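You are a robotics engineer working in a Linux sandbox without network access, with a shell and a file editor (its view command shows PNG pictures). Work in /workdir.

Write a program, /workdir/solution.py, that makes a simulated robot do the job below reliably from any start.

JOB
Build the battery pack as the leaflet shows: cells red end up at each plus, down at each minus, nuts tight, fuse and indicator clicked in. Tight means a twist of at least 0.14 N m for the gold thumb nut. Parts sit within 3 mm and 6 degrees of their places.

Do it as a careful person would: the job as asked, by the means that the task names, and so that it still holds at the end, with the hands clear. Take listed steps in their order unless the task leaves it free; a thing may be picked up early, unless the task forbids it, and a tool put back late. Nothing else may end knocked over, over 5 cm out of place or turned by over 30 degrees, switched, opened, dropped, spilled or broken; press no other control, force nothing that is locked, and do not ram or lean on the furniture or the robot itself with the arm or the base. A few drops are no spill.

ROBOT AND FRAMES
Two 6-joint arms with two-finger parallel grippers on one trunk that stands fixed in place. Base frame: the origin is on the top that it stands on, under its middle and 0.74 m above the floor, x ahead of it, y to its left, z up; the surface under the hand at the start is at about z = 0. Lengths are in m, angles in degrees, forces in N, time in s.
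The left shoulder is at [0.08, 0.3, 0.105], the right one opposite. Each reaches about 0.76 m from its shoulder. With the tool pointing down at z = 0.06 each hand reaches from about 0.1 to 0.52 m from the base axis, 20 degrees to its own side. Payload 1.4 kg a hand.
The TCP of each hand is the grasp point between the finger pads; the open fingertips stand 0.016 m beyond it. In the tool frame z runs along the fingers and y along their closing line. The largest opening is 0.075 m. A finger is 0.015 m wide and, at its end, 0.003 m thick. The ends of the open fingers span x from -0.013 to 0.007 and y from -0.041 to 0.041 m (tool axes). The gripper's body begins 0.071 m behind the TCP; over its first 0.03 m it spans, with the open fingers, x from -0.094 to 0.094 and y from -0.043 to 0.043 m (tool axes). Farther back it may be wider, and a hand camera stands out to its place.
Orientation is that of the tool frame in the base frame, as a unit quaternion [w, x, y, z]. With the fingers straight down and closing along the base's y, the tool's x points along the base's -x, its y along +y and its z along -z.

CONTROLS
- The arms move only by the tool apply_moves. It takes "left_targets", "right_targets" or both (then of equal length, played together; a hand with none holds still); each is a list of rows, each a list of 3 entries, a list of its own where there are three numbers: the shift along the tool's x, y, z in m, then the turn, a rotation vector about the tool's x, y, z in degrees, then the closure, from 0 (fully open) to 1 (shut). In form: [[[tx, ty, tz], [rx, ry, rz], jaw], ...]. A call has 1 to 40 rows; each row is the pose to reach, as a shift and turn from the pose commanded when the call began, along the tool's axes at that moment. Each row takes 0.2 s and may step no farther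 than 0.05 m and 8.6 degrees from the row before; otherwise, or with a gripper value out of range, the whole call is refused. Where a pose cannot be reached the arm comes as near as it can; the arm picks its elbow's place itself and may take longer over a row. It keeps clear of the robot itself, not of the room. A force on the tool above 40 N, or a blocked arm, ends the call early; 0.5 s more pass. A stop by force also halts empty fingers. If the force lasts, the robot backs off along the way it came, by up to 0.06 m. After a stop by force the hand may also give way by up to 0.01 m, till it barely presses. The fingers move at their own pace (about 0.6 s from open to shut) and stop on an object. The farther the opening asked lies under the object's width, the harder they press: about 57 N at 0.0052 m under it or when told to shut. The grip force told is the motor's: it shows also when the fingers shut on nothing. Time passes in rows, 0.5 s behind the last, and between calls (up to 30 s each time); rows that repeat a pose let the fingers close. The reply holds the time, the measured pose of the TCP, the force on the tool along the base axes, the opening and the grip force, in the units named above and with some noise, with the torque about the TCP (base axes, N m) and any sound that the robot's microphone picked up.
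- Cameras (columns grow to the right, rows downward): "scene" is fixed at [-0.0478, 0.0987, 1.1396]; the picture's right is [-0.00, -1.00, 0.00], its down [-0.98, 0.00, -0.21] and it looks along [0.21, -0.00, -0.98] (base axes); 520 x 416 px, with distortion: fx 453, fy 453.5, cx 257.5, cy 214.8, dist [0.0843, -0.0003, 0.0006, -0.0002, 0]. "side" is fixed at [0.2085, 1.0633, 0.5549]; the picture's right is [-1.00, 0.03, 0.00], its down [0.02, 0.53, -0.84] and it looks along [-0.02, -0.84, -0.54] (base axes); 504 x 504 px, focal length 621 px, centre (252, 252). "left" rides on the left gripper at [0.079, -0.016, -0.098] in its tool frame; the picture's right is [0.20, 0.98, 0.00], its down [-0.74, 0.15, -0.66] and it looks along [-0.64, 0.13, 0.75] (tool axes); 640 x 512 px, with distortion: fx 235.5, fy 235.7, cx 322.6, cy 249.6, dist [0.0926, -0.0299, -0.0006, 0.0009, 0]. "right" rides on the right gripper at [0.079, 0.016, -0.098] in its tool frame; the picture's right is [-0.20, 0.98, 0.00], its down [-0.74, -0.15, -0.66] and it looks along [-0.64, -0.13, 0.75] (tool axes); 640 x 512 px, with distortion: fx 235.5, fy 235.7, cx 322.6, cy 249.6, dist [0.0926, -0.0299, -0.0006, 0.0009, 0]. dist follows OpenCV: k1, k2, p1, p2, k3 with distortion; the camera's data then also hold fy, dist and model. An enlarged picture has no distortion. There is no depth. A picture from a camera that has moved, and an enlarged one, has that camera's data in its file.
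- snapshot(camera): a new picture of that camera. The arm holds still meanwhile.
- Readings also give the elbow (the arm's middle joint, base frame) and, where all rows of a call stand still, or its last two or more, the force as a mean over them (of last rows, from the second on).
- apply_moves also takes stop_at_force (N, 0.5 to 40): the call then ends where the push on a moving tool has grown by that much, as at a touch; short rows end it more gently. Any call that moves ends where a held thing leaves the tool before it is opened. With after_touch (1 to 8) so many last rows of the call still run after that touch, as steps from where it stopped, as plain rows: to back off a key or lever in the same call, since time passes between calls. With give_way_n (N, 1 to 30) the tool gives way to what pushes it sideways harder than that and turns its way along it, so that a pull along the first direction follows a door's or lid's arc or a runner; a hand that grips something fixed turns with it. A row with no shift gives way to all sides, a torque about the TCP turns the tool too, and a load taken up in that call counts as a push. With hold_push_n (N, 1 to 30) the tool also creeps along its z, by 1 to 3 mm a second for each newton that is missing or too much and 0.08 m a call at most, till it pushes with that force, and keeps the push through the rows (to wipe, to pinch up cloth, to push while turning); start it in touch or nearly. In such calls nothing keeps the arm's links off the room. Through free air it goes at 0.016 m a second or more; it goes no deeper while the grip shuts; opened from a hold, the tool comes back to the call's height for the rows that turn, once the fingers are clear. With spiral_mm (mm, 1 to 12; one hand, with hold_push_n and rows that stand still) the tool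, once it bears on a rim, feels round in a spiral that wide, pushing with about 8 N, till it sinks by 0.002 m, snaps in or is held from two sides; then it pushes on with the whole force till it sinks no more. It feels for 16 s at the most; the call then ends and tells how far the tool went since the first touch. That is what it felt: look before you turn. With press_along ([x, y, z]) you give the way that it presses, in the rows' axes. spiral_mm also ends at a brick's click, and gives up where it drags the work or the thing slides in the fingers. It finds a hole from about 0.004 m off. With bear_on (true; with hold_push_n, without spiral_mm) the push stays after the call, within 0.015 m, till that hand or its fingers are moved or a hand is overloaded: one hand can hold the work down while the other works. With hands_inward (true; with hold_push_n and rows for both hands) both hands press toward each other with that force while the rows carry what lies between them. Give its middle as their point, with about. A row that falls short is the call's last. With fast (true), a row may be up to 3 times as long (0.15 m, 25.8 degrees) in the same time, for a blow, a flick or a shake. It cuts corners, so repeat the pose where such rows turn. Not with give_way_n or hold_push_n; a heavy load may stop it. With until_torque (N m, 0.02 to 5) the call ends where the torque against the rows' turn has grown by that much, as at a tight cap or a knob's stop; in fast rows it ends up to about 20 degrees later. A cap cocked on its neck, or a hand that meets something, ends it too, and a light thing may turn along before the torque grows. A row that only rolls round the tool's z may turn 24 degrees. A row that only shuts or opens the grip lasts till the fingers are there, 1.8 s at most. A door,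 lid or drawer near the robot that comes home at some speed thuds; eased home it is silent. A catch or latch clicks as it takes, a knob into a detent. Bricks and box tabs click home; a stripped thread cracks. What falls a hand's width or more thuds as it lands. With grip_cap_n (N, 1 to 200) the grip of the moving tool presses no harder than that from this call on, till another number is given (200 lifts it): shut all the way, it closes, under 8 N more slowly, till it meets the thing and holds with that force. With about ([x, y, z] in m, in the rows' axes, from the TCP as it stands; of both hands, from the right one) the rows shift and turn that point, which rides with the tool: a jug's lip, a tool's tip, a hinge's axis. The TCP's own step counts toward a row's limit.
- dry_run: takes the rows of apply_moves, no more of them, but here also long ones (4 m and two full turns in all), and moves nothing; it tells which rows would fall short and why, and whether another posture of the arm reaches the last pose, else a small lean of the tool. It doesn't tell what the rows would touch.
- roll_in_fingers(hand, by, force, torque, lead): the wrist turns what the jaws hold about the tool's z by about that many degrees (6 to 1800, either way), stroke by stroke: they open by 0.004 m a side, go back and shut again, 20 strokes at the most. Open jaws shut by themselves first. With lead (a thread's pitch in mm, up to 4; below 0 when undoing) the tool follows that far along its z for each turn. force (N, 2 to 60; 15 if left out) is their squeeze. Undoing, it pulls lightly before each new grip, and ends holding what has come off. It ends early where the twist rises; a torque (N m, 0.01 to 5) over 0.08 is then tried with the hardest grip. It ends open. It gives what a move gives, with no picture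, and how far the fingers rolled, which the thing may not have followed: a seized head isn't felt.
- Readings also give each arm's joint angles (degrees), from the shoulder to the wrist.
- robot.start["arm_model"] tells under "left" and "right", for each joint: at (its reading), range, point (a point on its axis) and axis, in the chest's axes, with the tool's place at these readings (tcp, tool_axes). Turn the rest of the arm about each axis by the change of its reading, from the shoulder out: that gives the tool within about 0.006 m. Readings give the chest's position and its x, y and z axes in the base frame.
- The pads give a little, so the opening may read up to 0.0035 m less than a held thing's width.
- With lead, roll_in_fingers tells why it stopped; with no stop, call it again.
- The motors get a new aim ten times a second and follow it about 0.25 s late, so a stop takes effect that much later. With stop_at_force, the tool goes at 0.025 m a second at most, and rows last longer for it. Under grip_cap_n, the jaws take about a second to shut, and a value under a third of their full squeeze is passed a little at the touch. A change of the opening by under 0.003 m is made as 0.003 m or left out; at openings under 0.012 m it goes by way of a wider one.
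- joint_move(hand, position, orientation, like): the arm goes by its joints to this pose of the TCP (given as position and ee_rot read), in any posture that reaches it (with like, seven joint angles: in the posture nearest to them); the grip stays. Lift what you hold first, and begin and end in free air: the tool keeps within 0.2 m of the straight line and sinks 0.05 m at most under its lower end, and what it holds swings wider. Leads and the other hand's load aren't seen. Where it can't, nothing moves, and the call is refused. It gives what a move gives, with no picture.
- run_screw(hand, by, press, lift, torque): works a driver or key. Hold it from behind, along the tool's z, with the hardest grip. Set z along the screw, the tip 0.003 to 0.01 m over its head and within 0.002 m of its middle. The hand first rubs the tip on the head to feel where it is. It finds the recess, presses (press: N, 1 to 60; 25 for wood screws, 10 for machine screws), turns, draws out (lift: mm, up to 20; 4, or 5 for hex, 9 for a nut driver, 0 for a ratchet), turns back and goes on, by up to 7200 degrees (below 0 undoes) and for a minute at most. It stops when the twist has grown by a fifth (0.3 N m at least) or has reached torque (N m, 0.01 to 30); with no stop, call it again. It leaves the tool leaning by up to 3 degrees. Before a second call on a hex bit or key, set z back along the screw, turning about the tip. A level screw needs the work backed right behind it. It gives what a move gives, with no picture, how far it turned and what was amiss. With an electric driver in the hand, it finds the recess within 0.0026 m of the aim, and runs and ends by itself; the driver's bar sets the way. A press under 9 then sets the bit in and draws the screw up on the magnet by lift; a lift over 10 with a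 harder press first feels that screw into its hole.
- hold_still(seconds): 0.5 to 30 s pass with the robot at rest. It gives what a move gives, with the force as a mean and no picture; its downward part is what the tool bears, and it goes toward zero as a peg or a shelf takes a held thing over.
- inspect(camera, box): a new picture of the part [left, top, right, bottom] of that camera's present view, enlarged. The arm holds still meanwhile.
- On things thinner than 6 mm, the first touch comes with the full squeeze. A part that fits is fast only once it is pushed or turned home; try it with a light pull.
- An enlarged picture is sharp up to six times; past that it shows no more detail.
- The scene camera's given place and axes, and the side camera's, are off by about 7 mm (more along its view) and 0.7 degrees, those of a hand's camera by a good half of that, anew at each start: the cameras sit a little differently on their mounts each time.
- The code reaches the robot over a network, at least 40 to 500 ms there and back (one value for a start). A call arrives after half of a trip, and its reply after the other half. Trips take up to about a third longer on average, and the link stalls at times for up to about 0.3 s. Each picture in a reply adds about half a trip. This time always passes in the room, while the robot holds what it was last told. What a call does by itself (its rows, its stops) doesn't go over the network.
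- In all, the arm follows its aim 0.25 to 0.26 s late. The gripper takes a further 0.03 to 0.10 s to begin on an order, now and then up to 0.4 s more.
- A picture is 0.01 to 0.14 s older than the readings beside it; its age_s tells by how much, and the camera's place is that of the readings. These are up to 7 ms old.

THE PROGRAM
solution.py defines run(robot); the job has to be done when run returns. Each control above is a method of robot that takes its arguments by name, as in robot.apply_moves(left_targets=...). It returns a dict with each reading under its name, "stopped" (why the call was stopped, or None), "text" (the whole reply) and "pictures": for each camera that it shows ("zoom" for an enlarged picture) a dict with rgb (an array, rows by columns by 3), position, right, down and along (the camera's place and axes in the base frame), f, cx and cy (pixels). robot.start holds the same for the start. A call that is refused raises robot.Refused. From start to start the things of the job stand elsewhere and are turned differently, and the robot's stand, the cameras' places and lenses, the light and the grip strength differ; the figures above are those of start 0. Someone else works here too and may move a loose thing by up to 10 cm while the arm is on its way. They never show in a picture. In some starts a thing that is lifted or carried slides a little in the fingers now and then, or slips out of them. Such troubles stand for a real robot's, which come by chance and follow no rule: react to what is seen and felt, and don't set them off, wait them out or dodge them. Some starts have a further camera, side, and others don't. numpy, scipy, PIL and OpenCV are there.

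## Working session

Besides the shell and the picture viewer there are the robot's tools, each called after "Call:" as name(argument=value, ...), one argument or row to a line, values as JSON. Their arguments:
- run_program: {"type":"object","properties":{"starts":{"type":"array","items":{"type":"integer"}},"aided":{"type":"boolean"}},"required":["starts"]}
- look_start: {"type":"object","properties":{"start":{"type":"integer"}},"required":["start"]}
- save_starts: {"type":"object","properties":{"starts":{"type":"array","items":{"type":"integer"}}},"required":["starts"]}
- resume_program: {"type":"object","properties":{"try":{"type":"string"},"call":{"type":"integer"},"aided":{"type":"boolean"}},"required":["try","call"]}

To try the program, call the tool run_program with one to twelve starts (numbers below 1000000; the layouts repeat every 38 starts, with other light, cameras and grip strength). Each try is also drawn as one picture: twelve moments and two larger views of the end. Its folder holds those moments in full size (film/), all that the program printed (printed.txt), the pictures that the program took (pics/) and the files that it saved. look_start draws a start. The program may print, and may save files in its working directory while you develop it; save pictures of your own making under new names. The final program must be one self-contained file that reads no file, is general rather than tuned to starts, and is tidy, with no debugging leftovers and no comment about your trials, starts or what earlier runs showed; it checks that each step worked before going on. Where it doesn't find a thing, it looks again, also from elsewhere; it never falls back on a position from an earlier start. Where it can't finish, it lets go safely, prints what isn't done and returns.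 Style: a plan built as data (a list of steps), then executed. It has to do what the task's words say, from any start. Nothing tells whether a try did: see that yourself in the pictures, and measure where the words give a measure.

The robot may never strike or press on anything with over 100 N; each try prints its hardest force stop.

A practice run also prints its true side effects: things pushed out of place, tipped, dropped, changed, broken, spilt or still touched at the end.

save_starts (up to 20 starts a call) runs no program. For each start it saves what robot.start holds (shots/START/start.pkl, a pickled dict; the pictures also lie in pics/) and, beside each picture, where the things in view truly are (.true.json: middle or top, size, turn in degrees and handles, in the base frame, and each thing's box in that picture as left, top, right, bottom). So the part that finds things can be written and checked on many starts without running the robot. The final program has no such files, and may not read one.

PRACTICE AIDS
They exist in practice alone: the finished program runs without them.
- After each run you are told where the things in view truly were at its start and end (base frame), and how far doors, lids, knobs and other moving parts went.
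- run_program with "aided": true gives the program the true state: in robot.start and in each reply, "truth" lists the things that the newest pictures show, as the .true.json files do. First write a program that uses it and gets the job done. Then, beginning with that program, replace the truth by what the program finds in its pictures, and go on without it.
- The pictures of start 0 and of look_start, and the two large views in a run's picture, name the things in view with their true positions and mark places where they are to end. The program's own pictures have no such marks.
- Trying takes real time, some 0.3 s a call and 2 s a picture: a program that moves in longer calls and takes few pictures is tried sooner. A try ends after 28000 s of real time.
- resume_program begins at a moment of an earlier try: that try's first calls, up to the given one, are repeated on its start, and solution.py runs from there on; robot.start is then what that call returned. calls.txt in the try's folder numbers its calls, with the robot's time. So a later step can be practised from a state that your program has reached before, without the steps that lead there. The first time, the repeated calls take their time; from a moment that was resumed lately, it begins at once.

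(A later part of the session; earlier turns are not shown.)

```bash
cd /workdir; ls runs/005_start0 runs/005_start0/pics; cat > dev/mont.py <<'E'
import sys,cv2,numpy as np
def mont(ims,cols,out,scale=1):
    ims=[cv2.imread(i) if isinstance(i,str) else i for i in ims]
    ims=[cv2.resize(i,None,fx=scale,fy=scale,interpolation=cv2.INTER_AREA if scale<1 else cv2.INTER_CUBIC) for i in ims]
    h=max(i.shape[0] for i in ims);w=max(i.shape[1] for i in ims)
    rows=(len(ims)+cols-1)//cols
    s=np.zeros((h*rows,w*cols,3),np.uint8)
    for k,i in enumerate(ims): s[k//cols*h:k//cols*h+i.shape[0],k%cols*w:k%cols*w+i.shape[1]]=i
    cv2.imwrite(out,s)
if __name__=='__main__':
    mont(sys.argv[4:],int(sys.argv[2]),sys.argv[1],float(sys.argv[3]))
E
cd runs/005_start0; python3 ../../dev/mont.py ../../view/a.png 2 1.3 leaf1.png leaf2.png leaf3.png leaf4.png;  python3 ../../dev/mont.py ../../view/b.png 3 1 base.png base_side.png small_side.png frames_side.png cells_side.png
```

```text
runs/005_start0:
base.png
base_side.png
calls.txt
cells_side.png
film
film.png
frames_side.png
leaf.png
leaf1.png
leaf2.png
leaf3.png
leaf4.png
pics
printed.txt
small_side.png
solution.py

runs/005_start0/pics:
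000_left.json
000_left.png
000_right.json
000_right.png
000_scene.json
000_scene.png
000_side.json
000_side.png
002_zoom.json
002_zoom.png
003_zoom.json
003_zoom.png
004_zoom.json
004_zoom.png
005_zoom.json
005_zoom.png
006_zoom.json
006_zoom.png
007_zoom.json
007_zoom.png
008_zoom.json
008_zoom.png
009_zoom.json
009_zoom.png
011_zoom.json
011_zoom.png
012_zoom.json
012_zoom.png
```

View /workdir/view/a.png

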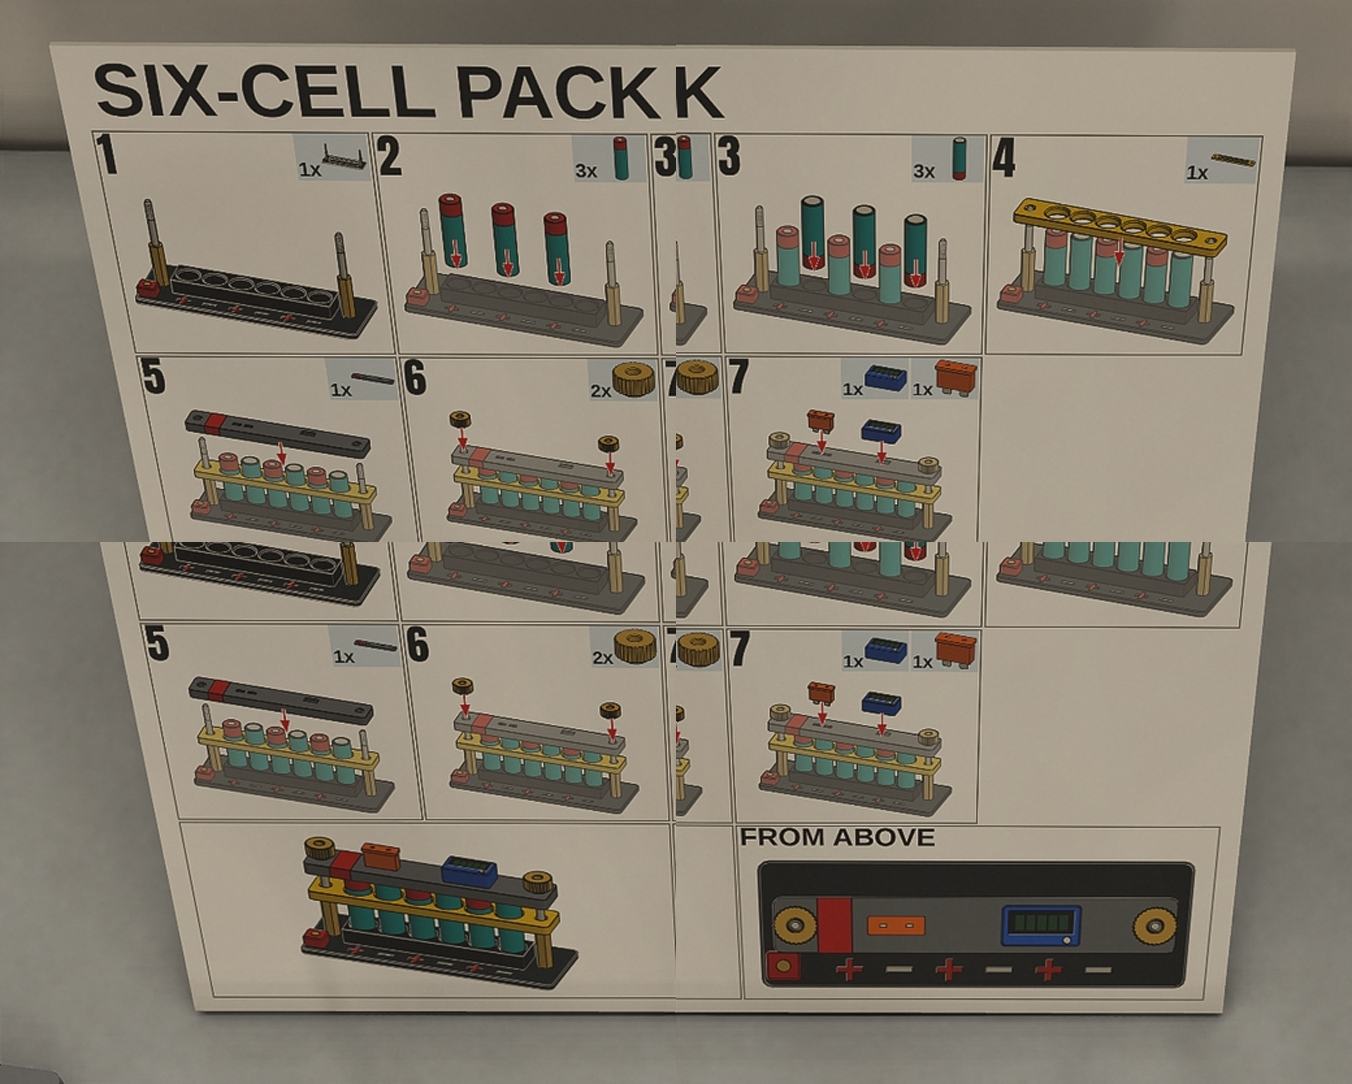

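View /workdir/view/b.png

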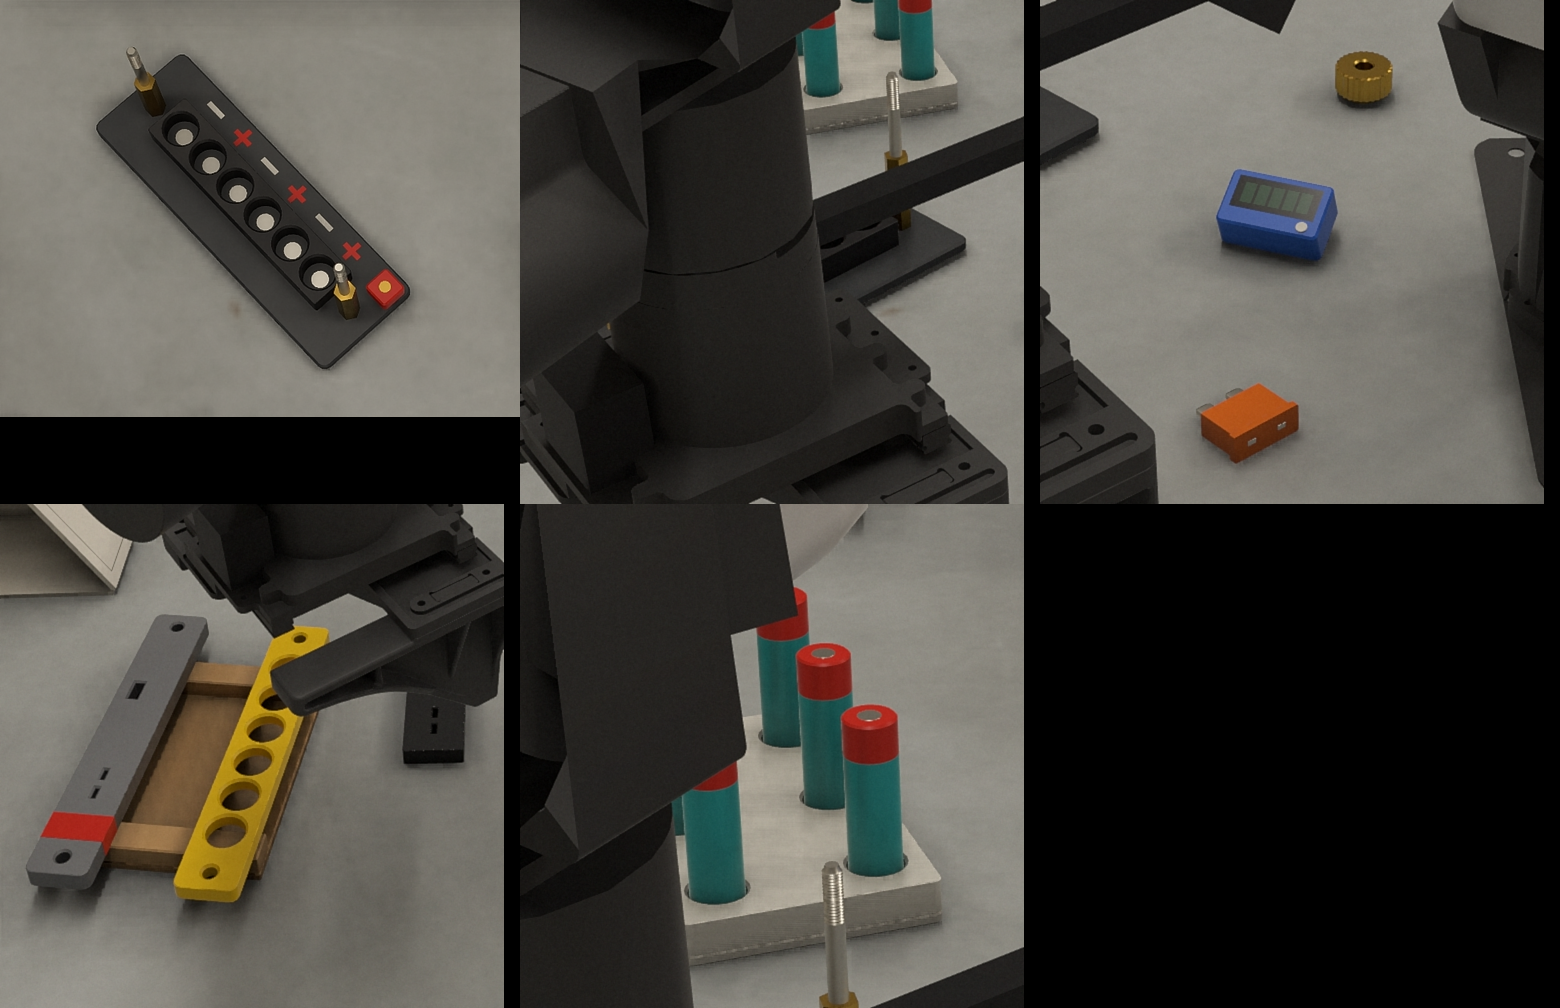

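```bash
cd /workdir; cat runs/005_start0/calls.txt | cut -c1-200 | head -5; cat > dev/kin0.py <<'E'
import pickle,numpy as np
from scipy.spatial.transform import Rotation as Rot
np.set_printoptions(precision=4,suppress=True,linewidth=160)
for s in (0,8,7):
  d=pickle.load(open(f'shots/{s}/start.pkl','rb'))
  for h in('left','right'):
    m=d['arm_model'][h]
    P=np.array(m['point']);A=np.array(m['axis']);tcp=np.array(m['tcp']);R=np.array(m['tool_axes']).T
    tgt=[0,0,0,90,90,90,0]
    for j in range(7):
        if j==2: continue
        r=Rot.from_rotvec(A[j]/np.linalg.norm(A[j])*np.radians(tgt[j]-m['at'][j])).as_matrix()
        for k in range(j+1,7):
            P[k]=P[j]+r@(P[k]-P[j]);A[k]=r@A[k]
        tcp=P[j]+r@(tcp-P[j]);R=r@R
    print(s,h);print(np.c_[P,A]);print(tcp,R.T.ravel())
E
python3 dev/kin0.py
```

```text
1 2.2 s apply_moves
2 2.5 s inspect
3 2.9 s inspect
4 3.3 s inspect
5 3.7 s inspect
0 left
[[ 0.06    0.3    -0.0409  0.      0.     -1.    ]
 [ 0.08    0.3     0.     -0.      1.      0.    ]
 [ 0.08    0.3     0.      0.      0.      0.    ]
 [ 0.08    0.3     0.2641 -0.      1.     -0.    ]
 [ 0.325   0.3     0.324  -0.      1.     -0.    ]
 [ 0.3645  0.3     0.25    1.      0.     -0.0001]
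 [ 0.325   0.3001  0.2147  0.0001  0.      1.    ]]
[0.281  0.3001 0.0837] [-1.      0.0001  0.0001  0.      1.     -0.     -0.0001 -0.     -1.    ]
0 right
[[ 0.06   -0.3    -0.0409  0.      0.      1.    ]
 [ 0.08   -0.3     0.      0.      1.      0.    ]
 [ 0.08   -0.3     0.      0.      0.      0.    ]
 [ 0.08   -0.3     0.264   0.      1.      0.    ]
 [ 0.325  -0.3     0.324   0.      1.     -0.    ]
 [ 0.3645 -0.3     0.25   -1.      0.      0.    ]
 [ 0.325  -0.3     0.2147 -0.0001  0.     -1.    ]]
[ 0.281  -0.3     0.0838] [-1.      0.      0.0001  0.      1.      0.     -0.0001  0.     -1.    ]
8 left
[[ 0.06    0.3    -0.0409  0.      0.     -1.    ]
 [ 0.08    0.2999  0.      0.      1.      0.    ]
 [ 0.08    0.2999  0.      0.      0.      0.    ]
 [ 0.08    0.2999  0.264   0.      1.     -0.    ]
 [ 0.325   0.3     0.324   0.      1.     -0.    ]
 [ 0.3645  0.3     0.2501  1.     -0.      0.0001]
 [ 0.325   0.3     0.2148 -0.0001 -0.      1.    ]]
[0.2811 0.3    0.0837] [-1.     -0.     -0.0001  0.      1.      0.      0.0001  0.     -1.    ]
8 right
[[ 0.06   -0.3    -0.0409  0.      0.      1.    ]
 [ 0.08   -0.3     0.      0.      1.      0.    ]
 [ 0.08   -0.3     0.      0.      0.      0.    ]
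 [ 0.08   -0.3     0.264   0.      1.      0.    ]
 [ 0.325  -0.3     0.324   0.      1.      0.    ]
 [ 0.3645 -0.3     0.25   -1.      0.      0.0001]
 [ 0.325  -0.3     0.2147 -0.0001 -0.0001 -1.    ]]
[ 0.281  -0.3     0.0837] [-1.     -0.      0.      0.0001  1.     -0.0001 -0.0001 -0.0001 -1.    ]
7 left
[[ 0.06    0.3    -0.0409  0.      0.     -1.    ]
 [ 0.08    0.3     0.      0.      1.      0.    ]
 [ 0.08    0.3     0.      0.      0.      0.    ]
 [ 0.08    0.3     0.2641  0.      1.      0.    ]
 [ 0.3249  0.3     0.3241  0.      1.      0.    ]
 [ 0.3645  0.3001  0.25    1.     -0.      0.    ]
 [ 0.325   0.3     0.2148  0.     -0.      1.    ]]
[0.2809 0.3    0.0837] [-1.      0.      0.      0.0001  1.     -0.     -0.      0.     -1.    ]
7 right
[[ 0.06   -0.3    -0.0409  0.      0.      1.    ]
 [ 0.08   -0.3    -0.     -0.      1.      0.    ]
 [ 0.08   -0.3    -0.      0.      0.      0.    ]
 [ 0.08   -0.3     0.264  -0.      1.      0.    ]
 [ 0.325  -0.2999  0.324  -0.      1.      0.    ]
 [ 0.3644 -0.3     0.25   -1.     -0.      0.    ]
 [ 0.325  -0.3     0.2147 -0.0001  0.0001 -1.    ]]
[ 0.281  -0.3     0.0837] [-1.      0.      0.0001  0.0001  1.      0.     -0.0001  0.0001 -1.    ]
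```

```bash
cd /workdir; mkdir -p src; cat > src/a_geom.py <<'E'
import math

import cv2
import numpy as np
from scipy.spatial.transform import Rotation

X, Y, Z = np.eye(3)


# ---------------------------------------------------------------- geometry

def unit(v):
    v = np.asarray(v, float)
    return v / np.linalg.norm(v)


def rot(axis, deg):
    return cv2.Rodrigues(unit(axis) * math.radians(deg))[0]


def rot_of(vec):
    return cv2.Rodrigues(np.asarray(vec, float))[0]


def vec_of(R):
    return Rotation.from_matrix(R).as_rotvec()


def pose(p=(0, 0, 0), R=None):
    T = np.eye(4)
    T[:3, 3] = p
    if R is not None:
        T[:3, :3] = R
    return T


def inv(T):
    return pose(-T[:3, :3].T @ T[:3, 3], T[:3, :3].T)


def carry(T, points):
    return np.asarray(points, float) @ T[:3, :3].T + T[:3, 3]


def shifted(T, d):
    return pose(T[:3, 3] + d, T[:3, :3])


def blend(A, B, s):
    turn = vec_of(A[:3, :3].T @ B[:3, :3])
    return pose(A[:3, 3] + s * (B[:3, 3] - A[:3, 3]), A[:3, :3] @ rot_of(s * turn))


def gap(A, B):
    """Distance (m) and angle (degrees) between two poses."""
    cos = (np.trace(A[:3, :3].T @ B[:3, :3]) - 1) / 2
    return np.linalg.norm(A[:3, 3] - B[:3, 3]), math.degrees(math.acos(min(1, max(-1, cos))))


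def angle(a, b):
    return math.degrees(math.acos(min(1, max(-1, float(unit(a) @ unit(b))))))


def wrap(deg):
    return (deg + 180) % 360 - 180


def yaw_of(T):
    return math.degrees(math.atan2(T[1, 0], T[0, 0]))


def flat(x, y, z, yaw):
    return pose((x, y, z), rot(Z, yaw))


DOWN = np.diag([-1.0, 1.0, -1.0])


# -------------------------------------------------------------- kinematics

class Chain:
    """One arm's six joints (degrees), measured out from the robot's arm model."""

    def __init__(self, model, chest):
        keep = [0, 1, 3, 4, 5, 6]
        points = np.array(model["point"], float)[keep]
        axes = np.array([unit(model["axis"][j]) for j in keep])
        tcp = np.array(model["tcp"], float)
        self.limits = np.array(model["range"], float)[keep]
        square = [0, 0, 90, 90, 90, 0]
        for j, k in enumerate(keep):
            R = rot(axes[j], square[j] - model["at"][k])
            points[j + 1:] = points[j] + (points[j + 1:] - points[j]) @ R.T
            axes[j + 1:] = axes[j + 1:] @ R.T
            tcp = points[j] + R @ (tcp - points[j])
        points, tcp = points + chest, tcp + chest
        self.foot = points[0, :2]
        self.sense = np.sign([axes[0, 2], axes[4, 0], axes[5, 2]])
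        self.shoulder = np.array([points[1, 0] - points[0, 0], points[1, 2]])
        self.upper = points[2, 2] - points[1, 2]
        fore = points[3] - points[2]
        self.fore = math.hypot(fore[0], fore[2])
        self.crook = math.degrees(math.atan2(fore[0], fore[2])) - 90
        self.neck = points[3, 2] - points[4, 2]
        self.wrist = np.array([tcp[0] - points[5, 0], 0, tcp[2] - points[4, 2]])

    def links(self, q):
        """The shoulder, elbow, wrist and wrist centre, and the tool's pose."""
        swing = rot(Z, self.sense[0] * q[0])
        a = np.radians([q[1], q[1] + q[2] + self.crook, q[1] + q[2] + q[3]])
        steps = np.array([[self.upper], [self.fore], [self.neck]]) * np.c_[np.sin(a), np.cos(a)]
        plane = self.shoulder + np.vstack([[0, 0], np.cumsum(steps, 0)])
        joints = np.outer(plane[:, 0], swing[:, 0]) + np.outer(plane[:, 1], Z) + [*self.foot, 0]
        R = (swing @ rot(Y, q[1] + q[2] + q[3] - 180) @ rot(X, self.sense[1] * (q[4] - 90))
             @ rot(Z, self.sense[2] * q[5]))
        return joints, pose(joints[3] + R @ self.wrist, R @ DOWN)

    def tool(self, q):
        return self.links(q)[1]

    def solve(self, T):
        """The elbow-up joint angles for a tool pose, whatever the limits; None if too far."""
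        R = T[:3, :3] @ DOWN
        centre = T[:3, 3] - R @ self.wrist
        dx, dy = centre[:2] - self.foot
        swing = math.degrees(math.atan2(dy, dx))
        M = rot(Z, -swing) @ R
        pitch = math.degrees(math.atan2(M[0, 2], M[2, 2]))
        pitch += 180 if pitch < 110 else -180
        side = -math.degrees(math.asin(min(1, max(-1, M[1, 2]))))
        roll = math.degrees(math.atan2(M[1, 0], M[1, 1]))
        r = math.hypot(dx, dy) - self.neck * math.sin(math.radians(pitch)) - self.shoulder[0]
        h = centre[2] - self.neck * math.cos(math.radians(pitch)) - self.shoulder[1]
        cos = (r * r + h * h - self.upper ** 2 - self.fore ** 2) / (2 * self.upper * self.fore)
        if abs(cos) > 1:
            return None
        bend = math.acos(cos)
        lift = math.degrees(math.atan2(r, h) - math.atan2(self.fore * math.sin(bend),
                                                          self.upper + self.fore * cos))
        elbow = math.degrees(bend) - self.crook
        return np.array([self.sense[0] * swing, lift, elbow, pitch - lift - elbow,
                         90 + self.sense[1] * side, self.sense[2] * roll])

    def room(self, q):
        """Degrees to the nearest joint limit (below zero: beyond it)."""
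        if q is None:
            return -99.0
        return float(min((q - self.limits[:, 0]).min(), (self.limits[:, 1] - q).min()))
E
cat > dev/t1.py <<'E'
import sys,pickle; sys.path.insert(0,'src')
from a_geom import *
np.set_printoptions(precision=4,suppress=True,linewidth=160)
for s in (0,8):
  d=pickle.load(open(f'shots/{s}/start.pkl','rb'))
  for h in('left','right'):
    c=Chain(d['arm_model'][h],np.array(d['chest position']))
    q=np.delete(d['arm_model'][h]['at'],2)
    T=c.tool(q); print(T[:3,3],d[h+'_position'],c.solve(T)-q)
rng=np.random.default_rng(0)
for i in range(5):
    q=rng.uniform([-90,0,30,-80,10,-110],[90,60,120,80,170,110]);print(c.solve(c.tool(q))-q)
for z in (0.02,0.05,0.08,0.1,0.12,0.15):
    out=[]
    for tilt in (0,10,20,30,45,-20,-45):
        ok=[r for r in np.arange(0.02,0.8,0.005) if c.room(c.solve(pose((0.06+r,-0.3,z),rot(Y,-tilt)@DOWN)))>0]
        out.append((tilt,round(float(min(ok)),3),round(float(max(ok)),3)) if ok else None)
    print(z,out)
E
python3 dev/t1.py
```

```text
[0.3981 0.2957 0.1154] [0.3978, 0.2957, 0.1154] [ 0.  0.  0. -0.  0.  0.]
[ 0.3985 -0.2957  0.1203] [0.3984, -0.2956, 0.1204] [ 0. -0.  0.  0.  0.  0.]
[0.3968 0.2959 0.1152] [0.3971, 0.296, 0.1153] [-0. -0.  0.  0.  0. -0.]
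[ 0.188  -0.6286  0.1187] [0.1883, -0.6286, 0.1187] [-0.  0. -0.  0.  0. -0.]
[ 0. -0.  0. -0.  0. -0.]
[ 0. -0.  0.  0.  0.  0.]
[ 0. -0.  0. -0. -0. -0.]
[ 0. -0.  0. -0.  0. -0.]
[ 0. -0. -0.  0.  0.  0.]
0.02 [(0, 0.02, 0.465), (10, 0.02, 0.505), (20, 0.02, 0.55), (30, 0.055, 0.595), (45, 0.125, 0.66), (-20, 0.02, 0.35), (-45, 0.02, 0.21)]
0.05 [(0, 0.02, 0.45), (10, 0.02, 0.495), (20, 0.02, 0.54), (30, 0.045, 0.585), (45, 0.11, 0.65), (-20, 0.02, 0.325), (-45, 0.02, 0.17)]
0.08 [(0, 0.02, 0.425), (10, 0.025, 0.48), (20, 0.025, 0.525), (30, 0.045, 0.575), (45, 0.09, 0.64), (-20, 0.02, 0.285), (-45, 0.02, 0.105)]
0.1 [(0, 0.035, 0.41), (10, 0.035, 0.47), (20, 0.035, 0.515), (30, 0.045, 0.565), (45, 0.09, 0.635), (-20, 0.045, 0.25), None]
0.12 [(0, 0.06, 0.39), (10, 0.05, 0.455), (20, 0.045, 0.505), (30, 0.045, 0.555), (45, 0.09, 0.625), (-20, 0.115, 0.175), None]
0.15 [(0, 0.105, 0.345), (10, 0.08, 0.425), (20, 0.065, 0.49), (30, 0.05, 0.535), (45, 0.09, 0.61), None, None]
```

```bash
cd /workdir; cat > dev/xlib.py <<'E'
import sys,pickle,time
sys.path.insert(0,'/workdir/src')
from a_geom import *
np.set_printoptions(precision=4,suppress=True,linewidth=160)
def read_pose(r,h):
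    w,x,y,z=r[h+'_ee_rot']
    return pose(r[h+'_position'],Rotation.from_quat([x,y,z,w]).as_matrix())
def quat(T):
    x,y,z,w=Rotation.from_matrix(T[:3,:3]).as_quat(); return [w,x,y,z]
class XA:
    def __init__(s,robot,h,log):
        s.robot=robot;s.h=h;s.log=log
        st=pickle.load(open('/workdir/shots/0/start.pkl','rb'))
        s.c=Chain(st['arm_model'][h],np.array(st['chest position']))
        s.r=robot.start; s.cmd=read_pose(s.r,h); s.jaw=0
    @property
    def T(s): return read_pose(s.r,s.h)
    @property
    def q(s): return np.delete(s.r[s.h+'_joint angles'],2)
    def note(s,tag):
        s.log.append(dict(tag=tag,h=s.h,cmd=s.cmd.copy(),r={k:v for k,v in s.r.items() if k!='pictures'}))
    def jm(s,T):
        s.r=s.robot.joint_move(hand=s.h,position=T[:3,3].tolist(),orientation=quat(T)); s.cmd=T; s.note('jm'); return s.r
    def rows(s,Ts,tag='',**kw):
        rows=[]
        for T in Ts:
            D=inv(s.cmd)@T
            rows.append([D[:3,3].tolist(),np.degrees(vec_of(D[:3,:3])).tolist(),s.jaw])
        s.r=s.robot.apply_moves(**{s.h+'_targets':rows},**kw); s.cmd=Ts[-1]; s.note(tag)
        if s.r['stopped']: print('STOP',s.r['stopped'])
        for k in s.r:
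            if 'reach' in k: print(k,s.r[k])
        return s.r
    def line(s,T,step=0.03,hold=0,tag='',**kw):
        d,a=gap(s.cmd,T); n=max(1,math.ceil(max(d/step,a/7)))
        Ts=[blend(s.cmd,T,(i+1)/n) for i in range(n)]+[T]*hold
        while Ts: s.rows(Ts[:40],tag,**kw); Ts=Ts[40:]
        return s.r
    def go(s,T,tag=''):
        q0=s.c.solve(s.cmd);q1=s.c.solve(T)
        assert s.c.room(q1)>0,(q1,T)
        n=1
        while True:
            Ts=[s.c.tool(q0+(q1-q0)*i/n) for i in range(n+1)]
            if all(gap(a,b)[0]<0.04 and gap(a,b)[1]<8 for a,b in zip(Ts,Ts[1:])): break
            n+=1
        Ts=Ts[1:]
        while Ts: s.rows(Ts[:40],tag); Ts=Ts[40:]
    def snap(s,name,box=None,cam=None):
        cam=cam or s.h
        r=s.robot.snapshot(camera=cam) if box is None else s.robot.inspect(camera=cam,box=[int(b) for b in box])
        p=r['pictures'][cam if box is None else 'zoom']
        s.log.append(dict(tag='pic',name=name,h=s.h,cam=cam,pic=p,cmd=s.cmd.copy(),r={k:v for k,v in s.r.items() if k!='pictures'},truth=r.get('truth'),keys=list(r)))
        cv2.imwrite(name+'.png',p['rgb'][:,:,::-1]); return p
CAM={'left':pose((0.079,-0.016,-0.098),np.array([[0.20,0.98,0],[-0.74,0.15,-0.66],[-0.64,0.13,0.75]]).T),
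     'right':pose((0.079,0.016,-0.098),np.array([[-0.20,0.98,0],[-0.74,-0.15,-0.66],[-0.64,-0.13,0.75]]).T)}
def project(p,pts):
    R=np.array([p['right'],p['down'],p['along']]); c=(np.atleast_2d(pts)-p['position'])@R.T
    return c[:,:2]/c[:,2:]*p['f']+[p['cx'],p['cy']]
E
cat > solution.py <<'E'
import sys; sys.path.insert(0,'/workdir/dev')
from xlib import *
def run(robot):
    log=[]
    t0=time.time()
    a=XA(robot,'left',log)
    T0=pose((0.30,0.25,0.135),DOWN)
    a.jm(T0); print(a.r['text'])
    q0=a.c.solve(T0)
    for j in range(6):
        for d in [0.25,0.5,0.75,1,1.5,2,3,2.5,2,1.5,1,0.5,0,-1,0]:
            q=q0.copy(); q[j]+=d*(-1 if j in(1,3) else 1)
            a.rows([a.c.tool(q)],tag=f'j{j}')
    print('moves',time.time()-t0); t0=time.time()
    a.snap('a'); print('snap',time.time()-t0); t0=time.time()
    a.snap('b',[200,100,440,292]); print('zoom',time.time()-t0)
    a.r=robot.hold_still(seconds=2); a.note('still')
    print(robot.dry_run(left_targets=[[[0,0,0],[0,0,0],0],[[-0.3,0,0],[0,0,0],0]])['text'])
    pickle.dump(log,open('log.pkl','wb'))
E
```

```text
(no output)
```

Call:
run_program(
  starts=[0],
)

```text
start 0: the program ran to its end; ended at 91 s after 95 calls; force stops 0; side effects: none; picture: runs/006_start0/film.png
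truly, at the start (base frame, m): pack base middle [0.321, 0.236, 0.046], turned 44.0 degrees; lithium cell middle [0.256, 0.032, 0.037], turned -71.0 degrees; lithium cell middle [0.272, -0.017, 0.037], turned -71.0 degrees; lithium cell middle [0.289, -0.066, 0.037], turned -71.0 degrees; lithium cell middle [0.307, 0.049, 0.037], turned -71.0 degrees; lithium cell middle [0.323, 0.0, 0.037], turned -71.0 degrees; lithium cell middle [0.34, -0.049, 0.037], turned -71.0 degrees; spacer frame middle [0.343, 0.529, 0.02], turned -98.0 degrees; contact bridge middle [0.412, 0.519, 0.021], turned -98.0 degrees; gold thumb nut middle [0.132, 0.168, 0.007], turned 106.0 degrees; gold thumb nut middle [0.179, -0.039, 0.007], turned 81.0 degrees; plug-in fuse middle [0.184, 0.363, 0.005], turned -141.0 degrees; charge indicator middle [0.167, 0.26, 0.008], turned 158.0 degrees; switch plate middle [0.37, -0.385, 0.021], turned -90.0 degrees; plate rest middle [0.33, -0.385, 0.009], turned -90.0 degrees; keypad board middle [0.29, -0.385, 0.027], turned -90.0 degrees
truly, at the end (base frame, m): pack base middle [0.321, 0.236, 0.046], turned 44.0 degrees; lithium cell middle [0.256, 0.032, 0.037], turned -71.0 degrees; lithium cell middle [0.272, -0.017, 0.037], turned -71.0 degrees; lithium cell middle [0.289, -0.066, 0.037], turned -71.0 degrees; lithium cell middle [0.307, 0.049, 0.037], turned -71.0 degrees; lithium cell middle [0.323, 0.0, 0.037], turned -71.0 degrees; lithium cell middle [0.34, -0.049, 0.037], turned -71.0 degrees; spacer frame middle [0.343, 0.529, 0.02], turned -98.0 degrees; contact bridge middle [0.412, 0.519, 0.021], turned -98.0 degrees; gold thumb nut middle [0.132, 0.168, 0.007], turned 106.0 degrees; gold thumb nut middle [0.179, -0.039,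 0.007], turned 81.0 degrees; plug-in fuse middle [0.184, 0.363, 0.005], turned -141.0 degrees; charge indicator middle [0.167, 0.26, 0.008], turned 158.0 degrees; switch plate middle [0.37, -0.385, 0.021], turned -90.0 degrees; plate rest middle [0.33, -0.385, 0.009], turned -90.0 degrees; keypad board middle [0.29, -0.385, 0.027], turned -90.0 degrees
t: 1.1
left_position: [0.2999, 0.2496, 0.1351]
left_ee_rot: [-0.007, 0.001, 1.0, -0.002]
left_force: [1.6, -0.3, -0.4]
left_torque: [0.01, 0.04, -0.02]
left_gripper_width: 0.0751
left_grip_force: 0.3
left_joint angles: [9.9, 4.2, 0.0, 98.1, 78.5, 89.6, 9.8]
left_elbow: [0.099, 0.293, 0.368]
right_position: [0.3985, -0.2952, 0.1204]
right_ee_rot: [-0.011, 0.002, 1.0, 0.003]
right_force: [0.4, 0.6, 0.7]
right_torque: [0.02, 0.0, -0.02]
right_gripper_width: 0.0751
right_grip_force: 0.0
right_joint angles: [0.5, 26.1, 0.0, 73.7, 81.5, 89.7, 0.7]
right_elbow: [0.196, -0.299, 0.3419]
chest position: [0.0001, 0.0001, 0.105]
chest axes: [[1.0, 0.0, 0.0], [0.0, 1.0, 0.0], [0.0, 0.0, 1.0]]
moves 42.62923979759216
snap 0.6585991382598877
zoom 0.6555724143981934
left hand would fall short: row 2 (row 2: joint 4 at its end (1 is at the shoulder); short by 0.169 m and 0.0 degrees; no clear posture reaches the last pose from here; it does with the tool turned by [0.0, -30.0, 0.0] degrees about the base axes)
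```

```bash
cd /workdir; cat > dev/an1.py <<'E'
import sys,glob; sys.path.insert(0,'/workdir/dev')
from xlib import *
np.set_printoptions(precision=2,suppress=True,linewidth=200)
log=pickle.load(open(sorted(glob.glob('runs/*/log.pkl'))[-1],'rb'))
st=pickle.load(open('/workdir/shots/0/start.pkl','rb'))
c=Chain(st['arm_model']['left'],np.array(st['chest position']))
q0=c.solve(log[0]['cmd'])
for j in range(6):
    es=[e for e in log if e['tag']==f'j{j}']
    print(j,'cmd ',np.array([(c.solve(e['cmd'])-q0)[j] for e in es]))
    print(j,'read',np.array([(np.delete(e['r']['left_joint angles'],2)-q0)[j] for e in es]))
    print('   all err at end',np.delete(es[-1]['r']['left_joint angles'],2)-q0, es[-1]['r']['left_force'],es[-1]['r']['t'])
print(log[-1]['r']['left_position'],log[-4]['r']['left_position'],log[-2]['keys'],log[-3]['keys'])
E
python3 dev/an1.py
```

```text
0 cmd  [ 0.25  0.5   0.75  1.    1.5   2.    3.    2.5   2.    1.5   1.    0.5   0.   -1.    0.  ]
0 read [-0.01  0.39  0.59  0.89  1.29  1.69  2.59  2.29  1.89  1.69  1.29  0.79  0.09 -0.71 -0.31]
   all err at end [-0.31  0.19  0.18  0.03 -0.1  -0.11] [-1.0, -0.1, -0.9] 15.5
1 cmd  [-0.25 -0.5  -0.75 -1.   -1.5  -2.   -3.   -2.5  -2.   -1.5  -1.   -0.5   0.    1.    0.  ]
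1 read [ 0.19 -0.01 -0.11 -0.41 -0.71 -1.51 -2.61 -2.71 -2.71 -2.11 -1.81 -0.81 -0.31  0.69  0.69]
   all err at end [-0.11  0.69  0.28  0.03  0.   -0.11] [-0.5, -0.6, -1.7] 29.8
2 cmd  [ 0.25  0.5   0.75  1.    1.5   2.    3.    2.5   2.    1.5   1.    0.5  -0.   -1.   -0.  ]
2 read [ 0.28  0.28  0.38  0.48  1.08  1.48  2.38  2.28  2.28  1.78  0.88  0.78  0.38 -0.52 -0.02]
   all err at end [-0.11  0.29 -0.02 -0.07 -0.1   0.09] [1.8, 0.0, 0.1] 44.2
3 cmd  [-0.25 -0.5  -0.75 -1.   -1.5  -2.   -3.   -2.5  -2.   -1.5  -1.   -0.5   0.    1.    0.  ]
3 read [-0.17 -0.27 -0.87 -0.87 -1.27 -1.57 -2.47 -2.47 -2.37 -1.77 -1.27 -0.97 -0.57  0.73  0.13]
   all err at end [-0.01  0.09  0.28  0.13  0.1  -0.01] [0.8, -0.1, 0.0] 58.5
4 cmd  [ 0.25  0.5   0.75  1.    1.5   2.    3.    2.5   2.    1.5   1.    0.5   0.   -1.    0.  ]
4 read [ 0.1  0.4  0.4  0.8  1.1  1.6  2.7  2.5  2.3  1.6  1.6  0.9  0.2 -0.5 -0.1]
   all err at end [-0.11  0.09  0.18  0.03 -0.1  -0.01] [0.2, -0.4, 0.2] 72.8
5 cmd  [ 0.25  0.5   0.75  1.    1.5   2.    3.    2.5   2.    1.5   1.    0.5   0.   -1.    0.  ]
5 read [-0.11  0.19  0.19  0.49  1.29  1.39  2.89  2.59  2.29  1.79  1.29  0.49  0.49 -0.81 -0.31]
   all err at end [-0.01  0.09  0.18  0.03 -0.1  -0.31] [-0.3, 0.3, -0.8] 87.2
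[0.2991, 0.2497, 0.1342] [0.2993, 0.2502, 0.1341] ['stopped', 'text', '2.73 times; it has an f, cx and cy of its own', 'pictures'] ['stopped', 'text', 'taken', 'pictures']
```

```bash
cd /workdir/runs/006_start0; python3 ../../dev/mont.py ../../view/a.png 2 1 a.png b.png
```

```text
(no output)
```

View /workdir/view/a.png

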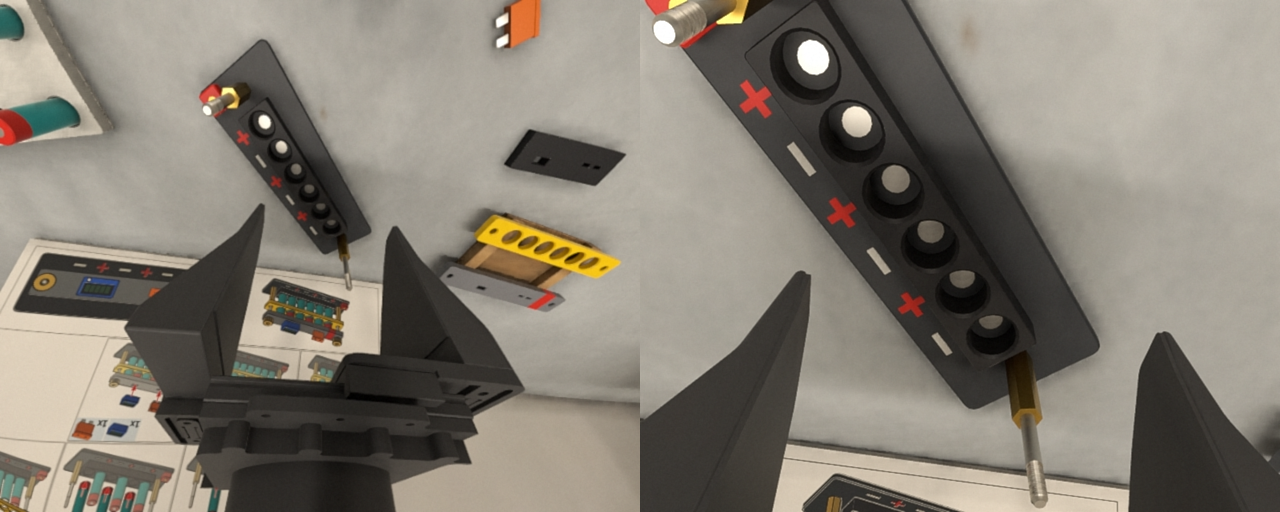

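```bash
cd /workdir; cat >> dev/xlib.py <<'E'
def cam_pic(T,h):
    C=T@CAM[h]
    return dict(position=C[:3,3],right=C[:3,0],down=C[:3,1],along=C[:3,2],f=235.5,cx=322.6,cy=249.6)
BODY=np.array([[x,y,z] for x in(-0.094,0.094) for y in(-0.043,0.043) for z in(-0.071,-0.1)]+[[0,0.04,0.016],[0,-0.04,0.016],[0.11,0,-0.1]])
def box_pts(t):
    T=flat(*t['centre'],t['yaw']); s=np.array(t['size'])/2
    if t['tilt']>5: s=np.ones(3)*s.max()
    return carry(T,[[i*s[0],j*s[1],k*s[2]] for i in(-1,1) for j in(-1,1) for k in(-1,1)])
def zoom_box(p,pts,m=8):
    uv=project(p,pts); c=(uv-[p['cx'],p['cy']])/p['f']; r2=(c**2).sum(1,keepdims=True)
    uv=c*(1+0.0926*r2-0.0299*r2**2)*p['f']+[p['cx'],p['cy']]
    lo=np.maximum(uv.min(0)-m,0);hi=np.minimum(uv.max(0)+m,[639,511]); return [*lo,*hi]
def rand_view(a,pts,rng,zmin,dmax,dmin=0.1,vmax=330):
    c=pts.mean(0)
    for _ in range(200000):
        R=rot([*rng.normal(size=2),0],rng.uniform(0,40))@rot(Z,rng.uniform(-180,180))@DOWN
        p=np.array([*(c[:2]+rng.uniform(-.15,.15,2)),rng.uniform(zmin,zmin+0.08)])
        T=pose(p,R)
        if p[0]>0.42 or carry(T,BODY)[:,2].min()<zmin-0.016: continue
        if np.hypot(*(p[:2]-a.c.foot))<0.17: continue
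        pc=cam_pic(T,a.h)
        if not dmin<np.linalg.norm(pc['position']-c)<dmax or ((pts-pc['position'])@pc['along']).min()<0.04: continue
        uv=project(pc,pts)
        if uv[:,0].min()<90 or uv[:,0].max()>550 or uv[:,1].min()<35 or uv[:,1].max()>vmax: continue
        if a.c.room(a.c.solve(T))>3: return T
    raise Exception('no view')
def safe_go(a,T,z=0.135):
    q0=a.c.solve(a.cmd);q1=a.c.solve(T)
    low=min(carry(a.c.tool(q0+(q1-q0)*s),BODY)[:,2].min() for s in np.linspace(0,1,20))
    if low<0.105:
        for q,TT in((q0,a.cmd),(q1,T)):
            q=q.copy()
            while carry(a.c.tool(q),BODY)[:,2].min()<z+0.03: q[1]-=1;q[2]-=0.5
            a.go(a.c.tool(q))
    a.go(T)
E
cat > solution.py <<'E'
import sys; sys.path.insert(0,'/workdir/dev')
from xlib import *
def run(robot):
    log=[]; rng=np.random.default_rng(1)
    tr={t['name']:t for t in robot.start['truth']}
    a=XA(robot,'left',log)
    a.jm(pose((0.30,0.27,0.135),DOWN))
    try:
      for name,n,zmin,dmax,vmax in(('pack base',30,0.13,0.27,300),('spacer frame',5,0.07,0.2,230),('contact bridge',6,0.07,0.2,230),('plug-in fuse',5,0.05,0.15,210),('charge indicator',6,0.05,0.15,210),('gold thumb nut',4,0.05,0.15,210),('lithium cell',4,0.1,0.2,220)):
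        t=tr[name] if name not in('gold thumb nut','lithium cell') else [t for t in robot.start['truth'] if t['name']==name][0]
        pts=box_pts(t)
        for i in range(n):
            try: T=rand_view(a,pts,rng,zmin,dmax,vmax=vmax)
            except Exception as e: print(name,e); break
            if name!='pack base' and np.linalg.norm(carry(T,BODY)[:,:2]-[0.26,0.18],axis=1).min()<0.05 and T[2,3]<0.11: continue
            safe_go(a,T)
            a.snap(f'{name.split()[-1]}{i:02d}',zoom_box(cam_pic(a.T,'left'),pts,12))
    finally:
        pickle.dump(log,open('log.pkl','wb'))
E
```

```text
(no output)
```

Call:
run_program(
  starts=[0],
  aided=true,
)

```text
start 0: the program crashed; ended at 228 s after 133 calls; force stops 0; side effects: none; picture: runs/007_start0/film.png
truly, at the start (base frame, m): pack base middle [0.321, 0.236, 0.046], turned 44.0 degrees; lithium cell middle [0.256, 0.032, 0.037], turned -71.0 degrees; lithium cell middle [0.272, -0.017, 0.037], turned -71.0 degrees; lithium cell middle [0.289, -0.066, 0.037], turned -71.0 degrees; lithium cell middle [0.307, 0.049, 0.037], turned -71.0 degrees; lithium cell middle [0.323, 0.0, 0.037], turned -71.0 degrees; lithium cell middle [0.34, -0.049, 0.037], turned -71.0 degrees; spacer frame middle [0.343, 0.529, 0.02], turned -98.0 degrees; contact bridge middle [0.412, 0.519, 0.021], turned -98.0 degrees; gold thumb nut middle [0.132, 0.168, 0.007], turned 106.0 degrees; gold thumb nut middle [0.179, -0.039, 0.007], turned 81.0 degrees; plug-in fuse middle [0.184, 0.363, 0.005], turned -141.0 degrees; charge indicator middle [0.167, 0.26, 0.008], turned 158.0 degrees; switch plate middle [0.37, -0.385, 0.021], turned -90.0 degrees; plate rest middle [0.33, -0.385, 0.009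], turned -90.0 degrees; keypad board middle [0.29, -0.385, 0.027], turned -90.0 degrees
truly, at the end (base frame, m): pack base middle [0.321, 0.236, 0.046], turned 44.0 degrees; lithium cell middle [0.256, 0.032, 0.037], turned -71.0 degrees; lithium cell middle [0.272, -0.017, 0.037], turned -71.0 degrees; lithium cell middle [0.289, -0.066, 0.037], turned -71.0 degrees; lithium cell middle [0.307, 0.049, 0.037], turned -71.0 degrees; lithium cell middle [0.323, 0.0, 0.037], turned -71.0 degrees; lithium cell middle [0.34, -0.049, 0.037], turned -71.0 degrees; spacer frame middle [0.343, 0.529, 0.02], turned -98.0 degrees; contact bridge middle [0.412, 0.519, 0.021], turned -98.0 degrees; gold thumb nut middle [0.132, 0.168, 0.007], turned 106.0 degrees; gold thumb nut middle [0.179, -0.039, 0.007], turned 81.0 degrees; plug-in fuse middle [0.184, 0.363, 0.005], turned -141.0 degrees; charge indicator middle [0.167, 0.26, 0.008], turned 158.0 degrees; switch plate middle [0.37, -0.385, 0.021], turned -90.0 degrees; plate rest middle [0.33, -0.385, 0.009], turned -90.0 degrees; keypad board middle [0.29, -0.385, 0.027], turned -90.0 degrees
left hand out of reach, approached as far as the arm can row 4 (row 4: the arm would meet the robot's body; short by 0.035 m and 8.0 degrees)
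Traceback (most recent call last):
  File "solution.py", line 17, in run
    a.snap(f'{name.split()[-1]}{i:02d}',zoom_box(cam_pic(a.T,'left'),pts,12))
    ~~~~~~^^^^^^^^^^^^^^^^^^^^^^^^^^^^^^^^^^^^^^^^^^^^^^^^^^^^^^^^^^^^^^^^^^^
  File "/workdir/dev/xlib.py", line 51, in snap
    r=s.robot.snapshot(camera=cam) if box is None else s.robot.inspect(camera=cam,box=[int(b) for b in box])
                                                       ~~~~~~~~~~~~~~~^^^^^^^^^^^^^^^^^^^^^^^^^^^^^^^^^^^^^^
Refused: -4 is not a number from 0 to 512
```

```bash
cd /workdir/runs/007_start0; ls *.png | tr '\n' ' '; python3 ../../dev/mont.py ../../view/a.png 4 0.75 base0[0-9].png base1[01].png
```

```text
base00.png base01.png base02.png base03.png base04.png base05.png base06.png base07.png base08.png base09.png base10.png base11.png base12.png base13.png base14.png base15.png base16.png base17.png base18.png base19.png base20.png base21.png base22.png base23.png base24.png base25.png base26.png base27.png base28.png base29.png bridge00.png bridge01.png bridge02.png bridge03.png bridge04.png bridge05.png film.png frame00.png frame01.png frame02.png frame03.png frame04.png fuse00.png fuse01.png fuse02.png fuse03.png fuse04.png indicator05.png 
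```

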